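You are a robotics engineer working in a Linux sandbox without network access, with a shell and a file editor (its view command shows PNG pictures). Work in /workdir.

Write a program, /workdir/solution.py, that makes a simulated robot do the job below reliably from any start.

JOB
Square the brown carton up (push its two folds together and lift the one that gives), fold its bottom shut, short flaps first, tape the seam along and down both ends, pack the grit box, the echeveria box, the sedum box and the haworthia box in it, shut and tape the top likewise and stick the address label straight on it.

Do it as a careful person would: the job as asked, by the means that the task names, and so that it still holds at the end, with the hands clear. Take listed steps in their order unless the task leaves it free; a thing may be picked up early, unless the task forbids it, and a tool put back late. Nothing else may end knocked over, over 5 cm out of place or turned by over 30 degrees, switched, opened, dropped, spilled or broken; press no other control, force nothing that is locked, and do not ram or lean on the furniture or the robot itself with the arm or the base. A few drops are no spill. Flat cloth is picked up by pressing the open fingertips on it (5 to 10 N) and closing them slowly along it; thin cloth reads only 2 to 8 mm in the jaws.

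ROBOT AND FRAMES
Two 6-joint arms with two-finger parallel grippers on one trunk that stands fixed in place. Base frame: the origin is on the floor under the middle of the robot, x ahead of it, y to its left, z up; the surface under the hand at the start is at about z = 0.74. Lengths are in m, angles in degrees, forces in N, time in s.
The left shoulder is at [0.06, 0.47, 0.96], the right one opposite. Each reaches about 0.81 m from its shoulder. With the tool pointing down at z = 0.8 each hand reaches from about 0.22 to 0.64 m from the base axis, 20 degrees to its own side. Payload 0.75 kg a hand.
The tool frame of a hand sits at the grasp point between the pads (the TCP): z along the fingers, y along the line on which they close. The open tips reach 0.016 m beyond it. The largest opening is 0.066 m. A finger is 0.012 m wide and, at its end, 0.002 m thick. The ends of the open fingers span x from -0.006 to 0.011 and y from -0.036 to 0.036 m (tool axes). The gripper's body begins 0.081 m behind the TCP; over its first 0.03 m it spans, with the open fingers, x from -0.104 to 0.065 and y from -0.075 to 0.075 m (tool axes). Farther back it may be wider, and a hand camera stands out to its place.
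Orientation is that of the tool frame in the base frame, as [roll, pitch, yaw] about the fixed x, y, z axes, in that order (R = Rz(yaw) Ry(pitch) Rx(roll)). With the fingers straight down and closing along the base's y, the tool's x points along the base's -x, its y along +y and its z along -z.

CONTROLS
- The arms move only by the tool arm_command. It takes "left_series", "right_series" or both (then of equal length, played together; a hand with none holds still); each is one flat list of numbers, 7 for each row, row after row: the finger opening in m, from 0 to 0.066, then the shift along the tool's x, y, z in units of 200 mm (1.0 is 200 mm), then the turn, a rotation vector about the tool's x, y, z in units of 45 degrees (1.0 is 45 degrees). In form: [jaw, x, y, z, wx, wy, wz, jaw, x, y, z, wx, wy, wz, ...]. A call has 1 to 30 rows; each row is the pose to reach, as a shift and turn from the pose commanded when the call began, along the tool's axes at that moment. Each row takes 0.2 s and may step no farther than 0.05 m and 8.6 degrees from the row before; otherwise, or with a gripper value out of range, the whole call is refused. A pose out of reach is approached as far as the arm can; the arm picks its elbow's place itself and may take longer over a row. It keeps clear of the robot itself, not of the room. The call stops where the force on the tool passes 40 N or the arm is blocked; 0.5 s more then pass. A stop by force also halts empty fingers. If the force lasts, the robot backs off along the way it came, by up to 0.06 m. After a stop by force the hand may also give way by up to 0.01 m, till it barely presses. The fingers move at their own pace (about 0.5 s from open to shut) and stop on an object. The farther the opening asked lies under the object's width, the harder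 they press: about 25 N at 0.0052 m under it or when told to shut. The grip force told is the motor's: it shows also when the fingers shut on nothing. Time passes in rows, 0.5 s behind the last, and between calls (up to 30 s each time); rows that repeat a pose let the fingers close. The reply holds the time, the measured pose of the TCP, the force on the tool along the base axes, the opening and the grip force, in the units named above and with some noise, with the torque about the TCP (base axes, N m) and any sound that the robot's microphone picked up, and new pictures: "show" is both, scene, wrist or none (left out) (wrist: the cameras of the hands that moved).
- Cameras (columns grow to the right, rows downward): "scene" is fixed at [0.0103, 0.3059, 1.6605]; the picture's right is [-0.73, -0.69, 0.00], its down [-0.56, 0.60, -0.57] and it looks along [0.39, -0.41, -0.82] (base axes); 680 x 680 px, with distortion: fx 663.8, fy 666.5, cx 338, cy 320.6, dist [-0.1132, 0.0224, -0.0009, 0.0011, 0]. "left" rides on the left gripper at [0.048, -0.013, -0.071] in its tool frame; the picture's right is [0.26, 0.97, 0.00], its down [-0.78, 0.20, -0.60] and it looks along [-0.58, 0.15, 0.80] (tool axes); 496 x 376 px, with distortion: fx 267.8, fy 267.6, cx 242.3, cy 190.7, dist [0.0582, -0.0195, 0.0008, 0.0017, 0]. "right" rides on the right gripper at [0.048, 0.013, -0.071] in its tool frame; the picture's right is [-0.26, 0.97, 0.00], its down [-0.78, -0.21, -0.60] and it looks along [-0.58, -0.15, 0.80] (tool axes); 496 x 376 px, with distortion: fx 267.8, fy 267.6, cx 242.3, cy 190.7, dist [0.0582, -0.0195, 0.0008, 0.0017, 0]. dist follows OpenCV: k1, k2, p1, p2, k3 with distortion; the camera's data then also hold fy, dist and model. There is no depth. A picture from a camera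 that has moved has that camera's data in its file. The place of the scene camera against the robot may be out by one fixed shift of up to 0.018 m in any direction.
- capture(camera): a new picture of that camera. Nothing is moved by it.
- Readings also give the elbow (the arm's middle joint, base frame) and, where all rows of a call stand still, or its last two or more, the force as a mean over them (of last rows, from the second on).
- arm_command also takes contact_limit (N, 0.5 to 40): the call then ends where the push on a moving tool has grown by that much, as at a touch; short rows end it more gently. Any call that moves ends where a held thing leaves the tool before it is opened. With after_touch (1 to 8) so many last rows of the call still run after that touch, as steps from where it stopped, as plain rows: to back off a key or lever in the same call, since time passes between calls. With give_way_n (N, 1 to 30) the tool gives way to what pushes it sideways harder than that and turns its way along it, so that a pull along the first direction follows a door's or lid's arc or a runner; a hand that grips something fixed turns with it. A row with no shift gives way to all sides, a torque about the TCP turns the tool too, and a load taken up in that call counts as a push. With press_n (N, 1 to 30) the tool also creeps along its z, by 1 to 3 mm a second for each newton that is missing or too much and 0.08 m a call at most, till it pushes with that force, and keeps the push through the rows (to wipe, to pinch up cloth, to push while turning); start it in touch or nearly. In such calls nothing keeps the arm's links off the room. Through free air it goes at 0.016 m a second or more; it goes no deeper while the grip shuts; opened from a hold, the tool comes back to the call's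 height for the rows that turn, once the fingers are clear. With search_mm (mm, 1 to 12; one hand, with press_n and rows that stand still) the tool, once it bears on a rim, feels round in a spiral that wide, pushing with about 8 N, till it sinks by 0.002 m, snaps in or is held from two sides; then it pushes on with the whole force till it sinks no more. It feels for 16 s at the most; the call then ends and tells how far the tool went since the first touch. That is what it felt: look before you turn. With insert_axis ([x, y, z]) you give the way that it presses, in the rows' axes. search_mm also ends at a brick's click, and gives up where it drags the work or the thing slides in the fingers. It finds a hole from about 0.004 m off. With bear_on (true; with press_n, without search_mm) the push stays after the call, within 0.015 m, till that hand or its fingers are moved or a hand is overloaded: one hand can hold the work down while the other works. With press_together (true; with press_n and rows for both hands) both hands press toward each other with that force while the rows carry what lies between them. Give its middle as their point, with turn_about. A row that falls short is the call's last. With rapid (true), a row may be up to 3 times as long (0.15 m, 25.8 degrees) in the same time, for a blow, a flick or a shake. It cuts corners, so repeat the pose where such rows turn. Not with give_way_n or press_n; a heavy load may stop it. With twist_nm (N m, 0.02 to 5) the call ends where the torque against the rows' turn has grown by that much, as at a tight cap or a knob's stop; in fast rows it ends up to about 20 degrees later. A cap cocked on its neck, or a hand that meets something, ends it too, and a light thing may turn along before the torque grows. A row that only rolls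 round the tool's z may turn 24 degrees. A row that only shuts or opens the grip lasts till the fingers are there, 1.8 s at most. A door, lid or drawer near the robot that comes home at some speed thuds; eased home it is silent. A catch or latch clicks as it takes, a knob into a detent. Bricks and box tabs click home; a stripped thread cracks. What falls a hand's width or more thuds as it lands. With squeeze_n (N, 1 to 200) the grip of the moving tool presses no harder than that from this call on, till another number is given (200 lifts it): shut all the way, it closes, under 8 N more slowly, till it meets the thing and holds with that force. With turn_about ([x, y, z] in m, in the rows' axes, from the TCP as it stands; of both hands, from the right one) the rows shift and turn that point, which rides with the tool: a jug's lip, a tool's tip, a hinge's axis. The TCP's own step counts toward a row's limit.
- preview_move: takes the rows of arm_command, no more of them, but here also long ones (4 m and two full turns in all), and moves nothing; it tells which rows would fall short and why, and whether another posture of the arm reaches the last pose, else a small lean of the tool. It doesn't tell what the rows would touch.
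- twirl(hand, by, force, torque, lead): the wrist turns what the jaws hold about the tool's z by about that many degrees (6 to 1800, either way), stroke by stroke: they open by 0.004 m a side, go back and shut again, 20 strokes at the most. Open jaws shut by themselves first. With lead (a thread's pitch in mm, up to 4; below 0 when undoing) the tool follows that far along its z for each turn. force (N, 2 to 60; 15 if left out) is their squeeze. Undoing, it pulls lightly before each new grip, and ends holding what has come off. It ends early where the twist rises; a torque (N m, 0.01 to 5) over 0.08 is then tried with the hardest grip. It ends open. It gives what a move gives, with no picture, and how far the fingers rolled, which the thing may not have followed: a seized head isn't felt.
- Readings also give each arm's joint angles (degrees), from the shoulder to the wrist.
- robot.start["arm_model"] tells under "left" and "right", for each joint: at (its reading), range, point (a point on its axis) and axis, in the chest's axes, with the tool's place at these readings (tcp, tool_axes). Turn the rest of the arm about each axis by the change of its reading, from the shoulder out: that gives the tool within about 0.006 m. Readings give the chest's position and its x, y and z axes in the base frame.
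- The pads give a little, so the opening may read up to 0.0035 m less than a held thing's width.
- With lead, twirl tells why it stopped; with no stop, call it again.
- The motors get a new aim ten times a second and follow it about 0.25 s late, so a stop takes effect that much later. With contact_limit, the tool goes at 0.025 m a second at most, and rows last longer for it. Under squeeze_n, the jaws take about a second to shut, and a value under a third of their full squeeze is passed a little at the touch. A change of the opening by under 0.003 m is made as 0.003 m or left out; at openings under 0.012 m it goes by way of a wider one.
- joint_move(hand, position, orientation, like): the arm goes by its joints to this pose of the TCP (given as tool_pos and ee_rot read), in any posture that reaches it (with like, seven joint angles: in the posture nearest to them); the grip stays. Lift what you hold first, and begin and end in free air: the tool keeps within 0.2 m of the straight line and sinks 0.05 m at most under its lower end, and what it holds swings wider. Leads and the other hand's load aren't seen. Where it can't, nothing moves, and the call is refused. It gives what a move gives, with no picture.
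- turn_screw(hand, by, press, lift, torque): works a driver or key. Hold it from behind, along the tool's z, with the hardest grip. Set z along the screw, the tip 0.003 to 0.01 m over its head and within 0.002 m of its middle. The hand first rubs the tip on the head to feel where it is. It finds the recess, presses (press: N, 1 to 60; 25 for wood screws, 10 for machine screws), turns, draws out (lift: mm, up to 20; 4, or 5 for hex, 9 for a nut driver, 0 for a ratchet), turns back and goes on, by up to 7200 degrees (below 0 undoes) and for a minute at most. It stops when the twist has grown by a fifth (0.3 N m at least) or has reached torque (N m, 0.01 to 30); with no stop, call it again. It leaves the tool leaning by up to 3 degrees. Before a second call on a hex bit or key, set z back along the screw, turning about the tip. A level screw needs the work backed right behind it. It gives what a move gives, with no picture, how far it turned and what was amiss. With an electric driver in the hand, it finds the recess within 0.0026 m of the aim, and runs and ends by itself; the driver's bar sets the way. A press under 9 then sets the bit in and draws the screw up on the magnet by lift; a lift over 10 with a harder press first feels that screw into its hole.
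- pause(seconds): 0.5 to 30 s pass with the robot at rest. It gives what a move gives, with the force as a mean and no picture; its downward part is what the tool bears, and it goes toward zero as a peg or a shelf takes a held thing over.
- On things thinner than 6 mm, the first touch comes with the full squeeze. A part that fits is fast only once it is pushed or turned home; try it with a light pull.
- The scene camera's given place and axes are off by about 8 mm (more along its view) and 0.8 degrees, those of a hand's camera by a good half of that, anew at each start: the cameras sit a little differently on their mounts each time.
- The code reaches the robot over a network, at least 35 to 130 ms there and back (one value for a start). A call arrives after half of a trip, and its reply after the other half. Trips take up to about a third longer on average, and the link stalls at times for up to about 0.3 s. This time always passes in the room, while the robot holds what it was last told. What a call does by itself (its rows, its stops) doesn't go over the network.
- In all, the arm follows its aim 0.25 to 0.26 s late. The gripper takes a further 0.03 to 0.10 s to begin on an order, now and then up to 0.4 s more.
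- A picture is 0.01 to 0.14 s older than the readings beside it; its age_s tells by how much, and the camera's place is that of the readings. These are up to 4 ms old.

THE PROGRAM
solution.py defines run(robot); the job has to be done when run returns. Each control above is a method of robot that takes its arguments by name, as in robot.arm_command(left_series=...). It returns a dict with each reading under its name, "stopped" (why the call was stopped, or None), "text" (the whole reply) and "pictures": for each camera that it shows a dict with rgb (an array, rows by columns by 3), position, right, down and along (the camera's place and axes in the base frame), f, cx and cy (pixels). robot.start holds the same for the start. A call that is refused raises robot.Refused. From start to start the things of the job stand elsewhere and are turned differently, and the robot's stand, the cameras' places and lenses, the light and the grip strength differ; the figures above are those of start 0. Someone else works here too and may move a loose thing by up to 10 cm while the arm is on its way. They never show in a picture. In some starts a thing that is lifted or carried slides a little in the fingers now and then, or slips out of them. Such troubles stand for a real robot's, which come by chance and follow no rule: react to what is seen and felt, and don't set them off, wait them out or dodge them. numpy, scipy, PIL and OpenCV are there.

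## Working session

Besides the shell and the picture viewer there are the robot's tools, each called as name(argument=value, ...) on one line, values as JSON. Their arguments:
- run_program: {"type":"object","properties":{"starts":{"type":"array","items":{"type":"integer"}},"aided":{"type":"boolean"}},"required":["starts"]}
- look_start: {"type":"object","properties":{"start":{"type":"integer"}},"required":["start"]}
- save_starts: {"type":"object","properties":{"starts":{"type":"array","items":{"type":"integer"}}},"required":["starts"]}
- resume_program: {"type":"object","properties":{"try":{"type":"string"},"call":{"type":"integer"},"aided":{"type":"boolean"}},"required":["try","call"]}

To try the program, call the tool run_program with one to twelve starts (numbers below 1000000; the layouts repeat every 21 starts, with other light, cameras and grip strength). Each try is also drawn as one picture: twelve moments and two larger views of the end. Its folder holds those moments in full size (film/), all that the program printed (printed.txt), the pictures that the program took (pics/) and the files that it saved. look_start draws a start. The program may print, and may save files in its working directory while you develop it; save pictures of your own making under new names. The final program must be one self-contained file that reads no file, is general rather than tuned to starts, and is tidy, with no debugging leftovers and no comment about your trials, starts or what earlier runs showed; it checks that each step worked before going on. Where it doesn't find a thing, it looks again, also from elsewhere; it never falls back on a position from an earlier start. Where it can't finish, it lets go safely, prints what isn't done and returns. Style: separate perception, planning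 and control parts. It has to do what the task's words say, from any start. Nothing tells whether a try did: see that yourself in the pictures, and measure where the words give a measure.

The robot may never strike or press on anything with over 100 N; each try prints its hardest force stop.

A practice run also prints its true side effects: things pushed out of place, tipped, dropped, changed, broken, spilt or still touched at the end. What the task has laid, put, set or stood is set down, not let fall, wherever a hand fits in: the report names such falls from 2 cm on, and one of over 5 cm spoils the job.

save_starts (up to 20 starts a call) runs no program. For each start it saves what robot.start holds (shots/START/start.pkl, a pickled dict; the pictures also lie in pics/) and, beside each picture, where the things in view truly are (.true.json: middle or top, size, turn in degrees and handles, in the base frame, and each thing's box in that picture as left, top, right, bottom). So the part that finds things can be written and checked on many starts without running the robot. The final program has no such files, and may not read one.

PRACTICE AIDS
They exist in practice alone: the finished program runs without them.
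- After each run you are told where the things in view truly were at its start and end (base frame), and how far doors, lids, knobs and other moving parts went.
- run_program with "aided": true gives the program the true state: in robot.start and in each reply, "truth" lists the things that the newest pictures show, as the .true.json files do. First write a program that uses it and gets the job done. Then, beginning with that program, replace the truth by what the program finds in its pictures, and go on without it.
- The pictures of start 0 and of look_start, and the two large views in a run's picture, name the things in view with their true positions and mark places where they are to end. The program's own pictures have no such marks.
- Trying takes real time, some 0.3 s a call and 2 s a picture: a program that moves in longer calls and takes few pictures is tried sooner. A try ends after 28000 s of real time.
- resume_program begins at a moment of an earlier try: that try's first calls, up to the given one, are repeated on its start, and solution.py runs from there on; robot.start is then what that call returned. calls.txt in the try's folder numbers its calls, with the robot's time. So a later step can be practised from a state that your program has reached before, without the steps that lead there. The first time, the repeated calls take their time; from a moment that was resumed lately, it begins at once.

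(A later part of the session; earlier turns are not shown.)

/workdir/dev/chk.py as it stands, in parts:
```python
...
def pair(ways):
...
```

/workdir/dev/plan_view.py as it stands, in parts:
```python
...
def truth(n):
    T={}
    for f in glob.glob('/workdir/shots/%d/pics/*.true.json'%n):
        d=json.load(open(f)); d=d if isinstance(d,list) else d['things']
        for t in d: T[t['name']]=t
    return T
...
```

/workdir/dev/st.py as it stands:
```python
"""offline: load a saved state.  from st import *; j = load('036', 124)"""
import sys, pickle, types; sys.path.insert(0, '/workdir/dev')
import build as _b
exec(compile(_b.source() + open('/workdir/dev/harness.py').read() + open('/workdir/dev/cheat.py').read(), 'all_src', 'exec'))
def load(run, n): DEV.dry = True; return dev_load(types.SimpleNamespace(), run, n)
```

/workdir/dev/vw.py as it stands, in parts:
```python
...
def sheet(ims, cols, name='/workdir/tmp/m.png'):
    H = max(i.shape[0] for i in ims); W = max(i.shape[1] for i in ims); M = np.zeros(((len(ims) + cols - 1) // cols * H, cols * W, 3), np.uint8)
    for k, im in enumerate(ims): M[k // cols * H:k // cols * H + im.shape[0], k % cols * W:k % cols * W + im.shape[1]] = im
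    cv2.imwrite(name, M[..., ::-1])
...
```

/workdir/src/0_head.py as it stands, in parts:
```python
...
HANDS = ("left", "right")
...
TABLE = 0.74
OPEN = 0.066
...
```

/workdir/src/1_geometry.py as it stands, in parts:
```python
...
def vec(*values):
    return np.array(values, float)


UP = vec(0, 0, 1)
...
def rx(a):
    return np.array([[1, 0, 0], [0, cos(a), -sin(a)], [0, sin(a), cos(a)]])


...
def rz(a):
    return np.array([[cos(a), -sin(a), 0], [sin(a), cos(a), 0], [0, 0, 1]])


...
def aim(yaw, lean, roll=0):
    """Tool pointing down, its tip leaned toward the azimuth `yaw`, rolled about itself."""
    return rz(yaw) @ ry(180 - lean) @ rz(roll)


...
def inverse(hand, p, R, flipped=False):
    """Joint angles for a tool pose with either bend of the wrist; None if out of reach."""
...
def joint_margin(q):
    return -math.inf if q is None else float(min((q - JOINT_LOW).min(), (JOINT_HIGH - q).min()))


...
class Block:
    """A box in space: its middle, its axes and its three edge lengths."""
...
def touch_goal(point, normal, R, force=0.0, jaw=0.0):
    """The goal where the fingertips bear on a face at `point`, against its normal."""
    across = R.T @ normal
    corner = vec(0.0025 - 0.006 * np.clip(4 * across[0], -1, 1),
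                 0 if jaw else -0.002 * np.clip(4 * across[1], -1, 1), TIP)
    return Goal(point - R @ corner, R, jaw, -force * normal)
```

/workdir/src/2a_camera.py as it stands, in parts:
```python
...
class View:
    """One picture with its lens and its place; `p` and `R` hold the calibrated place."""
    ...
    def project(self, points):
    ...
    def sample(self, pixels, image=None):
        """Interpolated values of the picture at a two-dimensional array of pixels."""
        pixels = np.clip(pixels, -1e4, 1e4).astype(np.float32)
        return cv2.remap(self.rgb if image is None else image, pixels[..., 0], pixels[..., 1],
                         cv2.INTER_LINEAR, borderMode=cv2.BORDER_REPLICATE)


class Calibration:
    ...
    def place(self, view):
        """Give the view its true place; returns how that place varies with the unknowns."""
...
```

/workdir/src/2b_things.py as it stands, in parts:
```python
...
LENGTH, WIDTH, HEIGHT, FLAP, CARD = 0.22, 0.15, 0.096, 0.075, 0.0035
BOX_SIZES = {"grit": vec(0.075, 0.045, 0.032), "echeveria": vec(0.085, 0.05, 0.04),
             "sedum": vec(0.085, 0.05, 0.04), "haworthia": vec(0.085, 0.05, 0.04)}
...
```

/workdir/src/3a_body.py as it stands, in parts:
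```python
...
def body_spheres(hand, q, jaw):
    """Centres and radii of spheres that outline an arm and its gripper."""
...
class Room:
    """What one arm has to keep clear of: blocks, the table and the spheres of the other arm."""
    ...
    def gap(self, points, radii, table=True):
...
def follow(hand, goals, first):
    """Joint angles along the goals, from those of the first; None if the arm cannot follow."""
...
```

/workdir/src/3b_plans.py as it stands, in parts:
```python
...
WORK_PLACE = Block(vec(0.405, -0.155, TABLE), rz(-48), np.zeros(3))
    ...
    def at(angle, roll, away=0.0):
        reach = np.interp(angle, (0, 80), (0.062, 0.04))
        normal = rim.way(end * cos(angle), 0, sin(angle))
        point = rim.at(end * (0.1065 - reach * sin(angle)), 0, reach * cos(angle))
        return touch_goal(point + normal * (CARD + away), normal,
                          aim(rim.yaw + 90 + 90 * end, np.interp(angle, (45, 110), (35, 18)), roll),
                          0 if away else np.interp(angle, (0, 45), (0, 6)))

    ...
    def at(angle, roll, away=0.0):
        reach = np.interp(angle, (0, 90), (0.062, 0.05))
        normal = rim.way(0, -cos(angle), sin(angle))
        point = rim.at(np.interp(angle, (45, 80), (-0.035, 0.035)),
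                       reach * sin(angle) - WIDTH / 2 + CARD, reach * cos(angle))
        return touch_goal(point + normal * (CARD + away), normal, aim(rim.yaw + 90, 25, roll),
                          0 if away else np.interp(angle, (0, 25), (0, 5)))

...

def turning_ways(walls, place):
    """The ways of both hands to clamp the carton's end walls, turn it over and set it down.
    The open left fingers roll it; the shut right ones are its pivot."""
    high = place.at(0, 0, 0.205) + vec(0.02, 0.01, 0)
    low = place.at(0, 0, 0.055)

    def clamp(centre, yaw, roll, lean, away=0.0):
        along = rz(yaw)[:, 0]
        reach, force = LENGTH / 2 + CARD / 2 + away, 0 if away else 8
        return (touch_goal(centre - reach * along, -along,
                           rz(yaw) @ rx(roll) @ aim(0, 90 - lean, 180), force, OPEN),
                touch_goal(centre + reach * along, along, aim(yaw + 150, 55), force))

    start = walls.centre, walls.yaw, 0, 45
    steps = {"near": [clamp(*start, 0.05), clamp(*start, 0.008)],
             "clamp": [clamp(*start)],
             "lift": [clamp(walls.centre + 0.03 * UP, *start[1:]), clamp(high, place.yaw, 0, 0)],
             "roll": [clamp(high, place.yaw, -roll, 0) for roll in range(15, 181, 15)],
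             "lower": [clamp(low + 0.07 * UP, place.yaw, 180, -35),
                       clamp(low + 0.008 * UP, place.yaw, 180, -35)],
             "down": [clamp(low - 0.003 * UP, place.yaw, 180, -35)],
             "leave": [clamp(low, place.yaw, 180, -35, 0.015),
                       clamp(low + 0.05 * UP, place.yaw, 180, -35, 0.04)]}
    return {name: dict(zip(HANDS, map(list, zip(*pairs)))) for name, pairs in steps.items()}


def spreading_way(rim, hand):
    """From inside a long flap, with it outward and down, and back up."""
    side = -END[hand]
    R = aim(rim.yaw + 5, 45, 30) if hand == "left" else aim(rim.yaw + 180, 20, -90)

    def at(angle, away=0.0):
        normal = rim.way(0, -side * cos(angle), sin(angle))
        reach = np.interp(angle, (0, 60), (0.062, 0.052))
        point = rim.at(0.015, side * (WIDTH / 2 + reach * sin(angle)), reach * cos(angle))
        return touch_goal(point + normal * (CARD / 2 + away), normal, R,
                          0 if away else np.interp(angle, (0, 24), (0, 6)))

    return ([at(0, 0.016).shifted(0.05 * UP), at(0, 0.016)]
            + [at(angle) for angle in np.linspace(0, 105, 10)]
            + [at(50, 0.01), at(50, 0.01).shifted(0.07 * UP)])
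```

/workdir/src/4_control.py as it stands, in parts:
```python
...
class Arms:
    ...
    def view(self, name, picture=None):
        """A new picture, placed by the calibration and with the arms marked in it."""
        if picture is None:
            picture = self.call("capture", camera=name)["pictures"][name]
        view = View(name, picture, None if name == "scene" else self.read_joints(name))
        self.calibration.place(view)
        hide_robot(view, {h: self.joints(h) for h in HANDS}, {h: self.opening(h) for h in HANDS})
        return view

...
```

```bash
cd /workdir
python3 - <<'E'
p='src/3b_plans.py'; s=open(p).read()
old=s[s.index('def turning_ways'):s.index('def spreading_way')]
new='''def turning_ways(walls, place):
    """The ways of both hands to clamp the carton's end walls, turn it over and set it down.
    The open left fingers roll it, and lean only away from their camera's housing; the shut
    right ones are its pivot."""
    start = walls.at(0, 0, 0.008)
    high = place.at(0, 0, 0.21) + vec(0.02, 0, 0)
    low = place.at(0, 0, 0.043) + vec(0.012, 0, 0)

    def clamp(centre, yaw, roll, lean, away=0.0):
        along = rz(yaw)[:, 0]
        reach, force = LENGTH / 2 + CARD + away, 0 if away else 8
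        return (touch_goal(centre - reach * along, -along,
                           rz(yaw) @ rx(roll) @ aim(0, 90 + lean), force, OPEN),
                touch_goal(centre + reach * along, along, aim(yaw + 150, 55), force))

    steps = {"near": [clamp(start + 0.04 * UP, walls.yaw, 0, -20, 0.03),
                      clamp(start, walls.yaw, 0, -6, 0.008)],
             "clamp": [clamp(start, walls.yaw, 0, -6)],
             "lift": [clamp(start + 0.03 * UP, walls.yaw, 0, -6), clamp(high, place.yaw, 0, 0)],
             "roll": [clamp(high, place.yaw, SENSE * roll, 0) for roll in range(15, 181, 15)],
             "lower": [clamp(low + rise * UP, place.yaw, 180, lean)
                       for rise, lean in ((0.09, 35), (0.01, 45))],
             "down": [clamp(low - 0.002 * UP, place.yaw, 180, 45)],
             "leave": [clamp(low + 0.003 * UP, place.yaw, 180, 45, 0.01),
                       clamp(low + 0.08 * UP, place.yaw, 180, 45, 0.03)]}
    return {name: dict(zip(HANDS, map(list, zip(*pairs)))) for name, pairs in steps.items()}


'''
open(p,'w').write(s.replace(old,new))
E
cat > tmp/k.py <<'E'
from chk import *
import st
for sense in (1,-1):
    st.SENSE=sense
    W=turning_ways(Block(vec(.412,-.159,TABLE+.123),rz(-47),0),WORK_PLACE)
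    ways={h:sum((w[h] for w in W.values()),[]) for h in HANDS}; print(sense,pair(ways))
    h='left'; p=max((follow(h,ways[h],inverse(h,ways[h][0].p,ways[h][0].R,f)) for f in (0,1)),key=ease)
    for q in p[::4]: print('  ',q.round(),round(1000*Room([]).gap(*body_spheres(h,q,ways[h][0].jaw))))
from plan_view import truth
for n in range(20):
    T=truth(n); out=[]
    for k in BOX_SIZES:
        t=T.get(k+' box')
        if t is None: out.append('?'); continue
        c=vec(*t['centre']); best={}
        for h in HANDS:
            ok=[]
            for lean in (0,15,30,45,60):
                for tilt in (0,):
                    for yw in (0,180):
                        for roll in (0,180):
                            R=aim(t['yaw']+yw,lean,roll); 
                            if max(joint_margin(inverse(h,c+.02*UP,R,f)) for f in (0,1))>5 and inverse(h,c+.05*UP,R) is not None and inverse(h,c+.02*UP,R)[2]>30: ok.append(lean)
            best[h]=min(ok) if ok else None
        out.append('(%.2f,%5.2f,%4d) L%s R%s'%(c[0],c[1],t['yaw'],best['left'],best['right']))
    print(n,' | '.join(o.replace('None','-') for o in out))
E
./py tmp/k.py; ./py dev/plan_view.py >/dev/null
```

```text
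1 {'left': 'ease 6 room 8', 'right': 'ease 17 room 31', 'apart': 229}
   [  73.   27.  111. -133.   34.  148.] 58
   [  72.   37.  106. -148.   51.  161.] 51
   [  69.   33.  107. -153.   53.  148.] 82
   [  69.   33.  107. -153.   53.  118.] 76
   [  70.   33.  107. -153.   53.   88.] 70
   [  70.   33.  107. -153.   53.   58.] 65
   [  69.   33.  107. -153.   53.   28.] 30
   [  69.   33.  107. -153.   53.   -2.] 38
   [  69.   31.  105. -141.   34.  -27.] 36
   [ 68.  38.  95. -88.  15. -78.] 19
   [ 68.  36.  98. -79.  14. -87.] 8
-1 {'left': 'ease 7 room 8', 'right': 'ease 17 room 31', 'apart': 229}
   [ 73.  27. 111.  47. -34. -32.] 58
   [ 72.  37. 106.  32. -51. -19.] 51
   [ 69.  33. 107.  27. -53.  -2.] 82
   [ 69.  33. 107.  27. -53.  28.] 82
   [ 69.  33. 107.  26. -53.  58.] 81
   [ 69.  33. 107.  26. -53.  88.] 77
   [ 69.  33. 107.  26. -53. 118.] 75
   [ 69.  33. 107.  27. -53. 148.] 69
   [ 69.  31. 105.  39. -34. 153.] 36
   [ 68.  38.  95.  92. -15. 102.] 19
   [ 68.  36.  98. 101. -14.  93.] 8
0 (0.45, 0.25,  59) L0 R- | (0.40, 0.09, -27) L0 R- | (0.33, 0.28, 104) L0 R- | (0.53, 0.12, -84) L0 R-
1 (0.57, 0.21, -11) L0 R- | (0.36, 0.14,   8) L0 R- | (0.45, 0.26,  -9) L0 R- | (0.52, 0.12,  -7) L0 R-
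2 (0.57, 0.27,  -1) L0 R- | (0.45, 0.16, 149) L0 R- | (0.43, 0.27,   9) L0 R- | (0.57, 0.14,-144) L15 R-
3 (0.43, 0.36,  17) L0 R- | (0.36, 0.16,-179) L0 R- | (0.39, 0.26,-179) L0 R- | (0.49, 0.14, -26) L0 R-
4 (0.43, 0.21, -75) L0 R- | (0.40, 0.08, -23) L0 R- | (0.50, 0.06,  88) L15 R- | (0.55, 0.28,  41) L0 R-
5 (0.53, 0.25,  47) L0 R- | (0.35, 0.06, -24) L0 R- | (0.40, 0.20,  85) L0 R- | (0.53, 0.09, 101) L15 R-
6 (0.58, 0.19, -86) L15 R- | (0.37, 0.16, -20) L0 R- | (0.47, 0.26, 117) L0 R- | (0.50, 0.05, 179) L15 R-
7 (0.36, 0.29,-163) L0 R- | (0.54, 0.04,-109) L- R45 | (0.39, 0.10, -68) L0 R- | (0.46, 0.23,  21) L0 R-
8 (0.55, 0.22,  83) L0 R- | (0.35, 0.09, -48) L0 R- | (0.38, 0.20,-173) L0 R- | (0.48, 0.09,-103) L0 R45
9 (0.59, 0.19, 179) L15 R- | (0.42, 0.09, 107) L0 R- | (0.44, 0.26, 156) L0 R- | (0.52, 0.10,  40) L0 R-
10 (0.58, 0.24,-111) L0 R- | (0.38, 0.10,-169) L0 R45 | (0.44, 0.25,  82) L0 R- | (0.53, 0.13,  48) L0 R-
11 (0.46, 0.15,  92) L0 R- | (0.35, 0.09, -63) L0 R30 | (0.39, 0.27, -77) L0 R- | (0.48, 0.03, 178) L15 R-
12 (0.37, 0.15, -27) L0 R- | (0.39, 0.05, 121) L0 R30 | (0.48, 0.24, -19) L0 R- | (0.53, 0.01,  23) L- R30
13 (0.61,-0.05, 151) L- R- | (0.28, 0.18, 100) L0 R45 | (0.47, 0.04, 115) L15 R- | (0.43, 0.21,-160) L0 R-
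14 (0.45, 0.19, 165) L0 R- | (0.42, 0.08,   0) L0 R- | (0.34, 0.21,  69) L0 R- | (0.55, 0.10, -31) L15 R-
15 (0.39, 0.12, 133) L0 R- | (0.63, 0.17,  -7) L30 R- | (0.52, 0.21,  31) L0 R- | (0.51, 0.07, 163) L15 R-
16 (0.46, 0.21,  92) L0 R- | (0.40, 0.09, -21) L0 R- | (0.58, 0.23,  44) L0 R- | (0.54, 0.08,  66) L- R-
17 (0.53, 0.16,-110) L0 R- | (0.41, 0.10,  63) L0 R30 | (0.42, 0.24, 100) L0 R- | (0.54, 0.27, -25) L0 R-
18 (0.29, 0.31,-157) L0 R- | (0.35, 0.15,  -1) L0 R- | (0.48, 0.32, -99) L0 R- | (0.50, 0.22, -12) L0 R-
19 (0.42, 0.21, -53) L0 R- | (0.55, 0.20, -17) L0 R- | (0.36, 0.07, -28) L0 R- | (0.50, 0.05,  24) L15 R45
```

View /workdir/tmp/m.png

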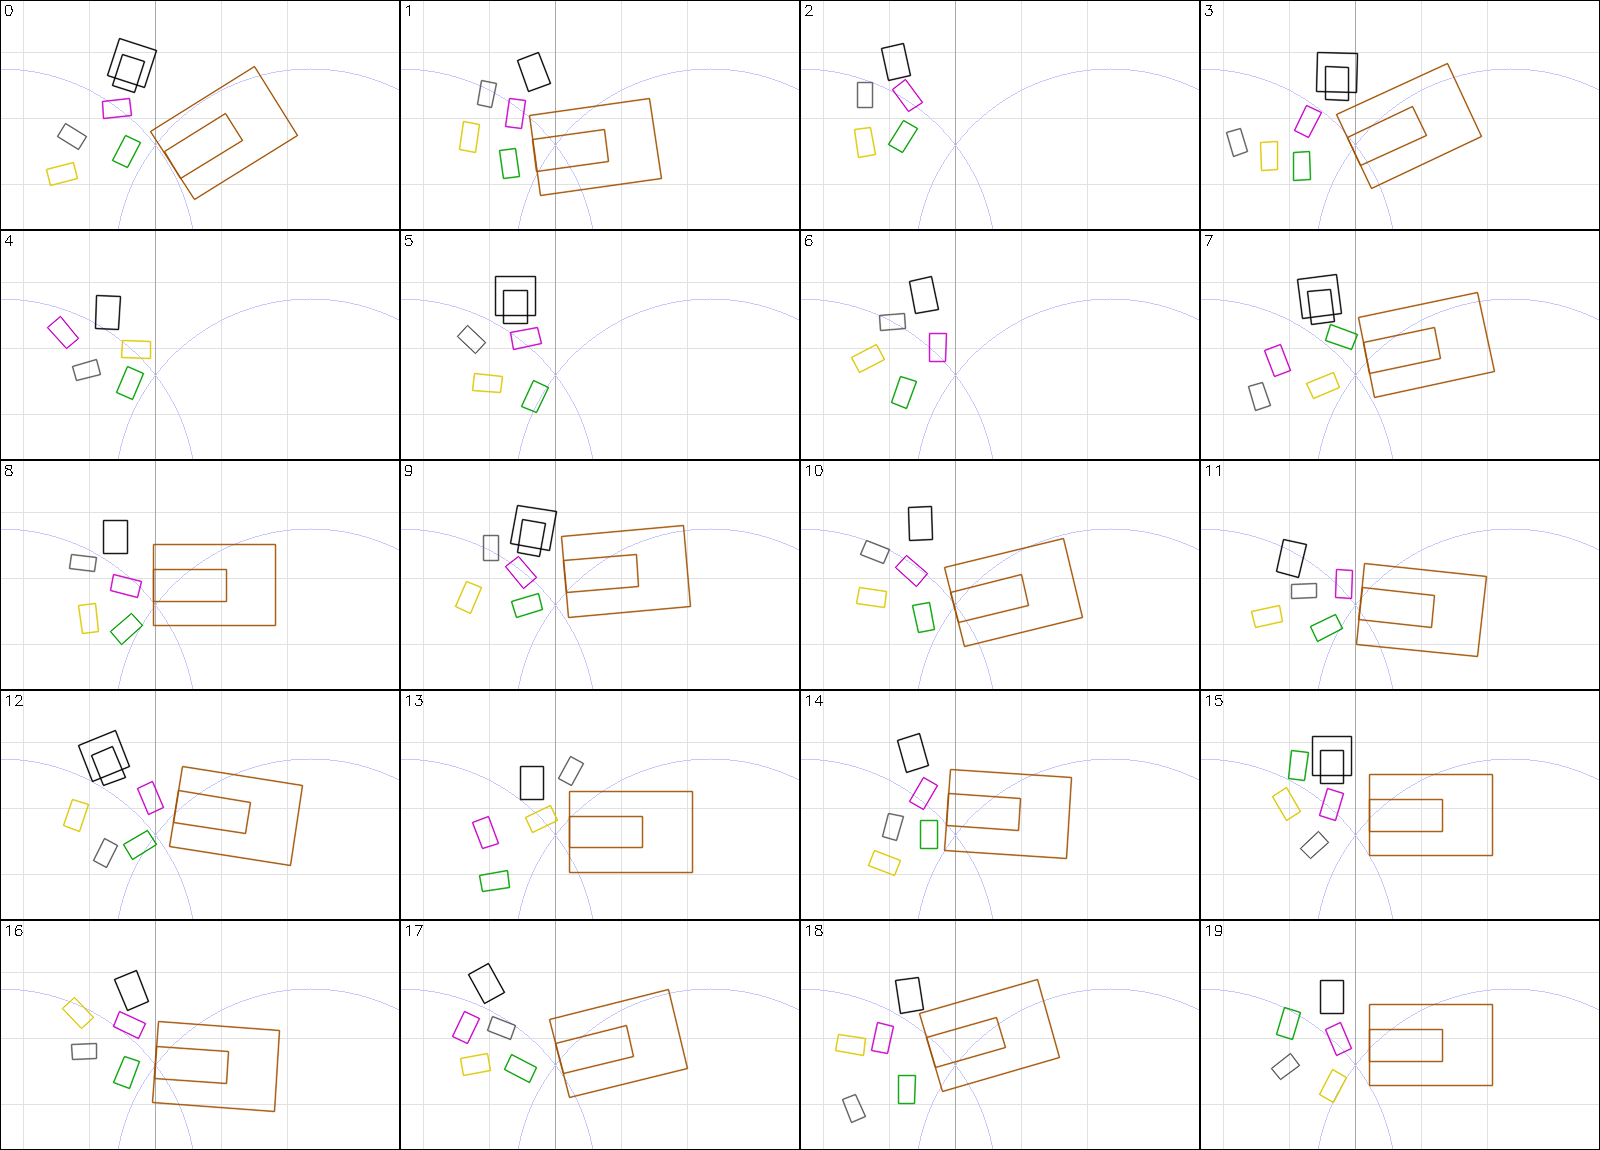

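```bash
cd /workdir
cat > tmp/k.py <<'E'
from vw import *
ims=[]
for n in range(20):
    S=pickle.load(open('/workdir/shots/%d/start.pkl'%n,'rb')); v=View('scene',S['pictures']['scene'])
    xs,ys=np.meshgrid(np.arange(.85,.1,-.004),np.arange(.6,-.8,-.004),indexing='ij')
    im=v.sample(v.project(np.stack([xs,ys,0*xs+TABLE],-1))).copy()
    for x in (.25,.3,.35): im[int(round((.85-x)/.004)),::6]=(255,0,0)
    cv2.putText(im,str(n),(2,14),0,.5,(255,255,0)); ims.append(im)
sheet(ims,4)
E
./py tmp/k.py
```

```text
(no output)
```

View /workdir/tmp/m.png

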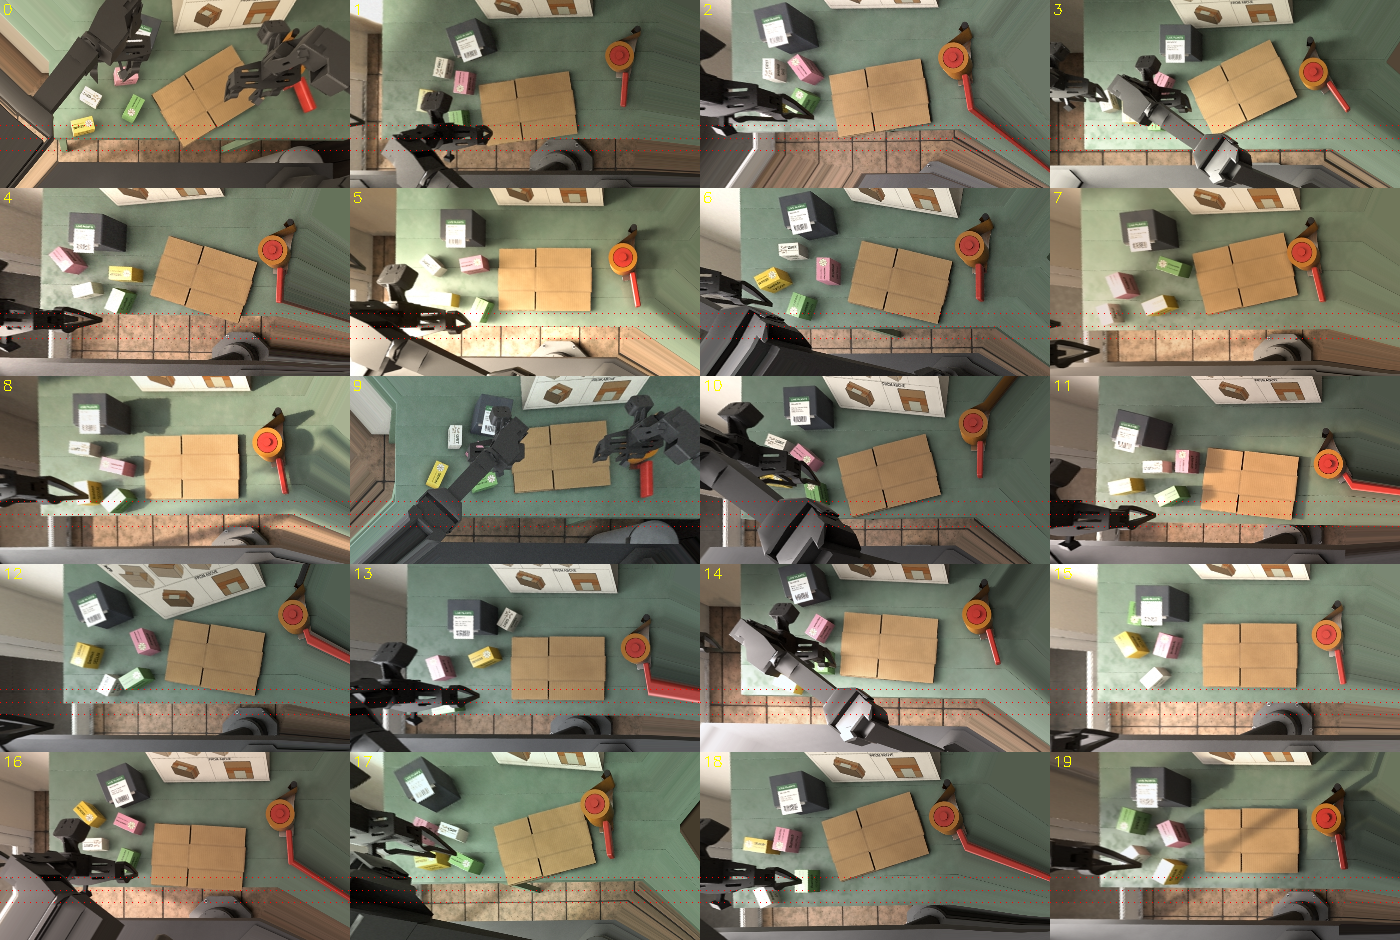

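```bash
cd /workdir; ls; wc -l src/* dev/*; cat go py
```

```text
dev
go
pics
py
runs
shots
solution.py
src
start0
tmp
     25 src/0_head.py
    185 src/1_geometry.py
    205 src/2a_camera.py
      8 src/2b_things.py
    175 src/3a_body.py
    222 src/3b_plans.py
    230 src/4_control.py
    210 src/5_job.py
      0 dev/__pycache__
     76 dev/ba.py
     37 dev/base0.py
      6 dev/build.py
     26 dev/cam.py
     37 dev/cheat.py
     33 dev/chk.py
     33 dev/collect.py
     12 dev/crop.py
     37 dev/dry.py
     49 dev/fitmodel.py
     62 dev/harness.py
      3 dev/hdr.py
     80 dev/kin.py
      4 dev/lib.py
     15 dev/mont.py
     80 dev/mot.py
     95 dev/old_ops.py
     36 dev/ops.py
     27 dev/plan_view.py
      5 dev/st.py
     26 dev/vw.py
   2039 total
#!/bin/sh
cd /workdir && python3 dev/build.py dev/harness.py dev/cheat.py tmp/e.py && python3 dev/dry.py 2>&1 | tail -${1:-8}
#!/bin/sh
PYTHONPATH=/workdir/dev:$PYTHONPATH exec python3 "$@"wc: dev/__pycache__: Is a directory
```

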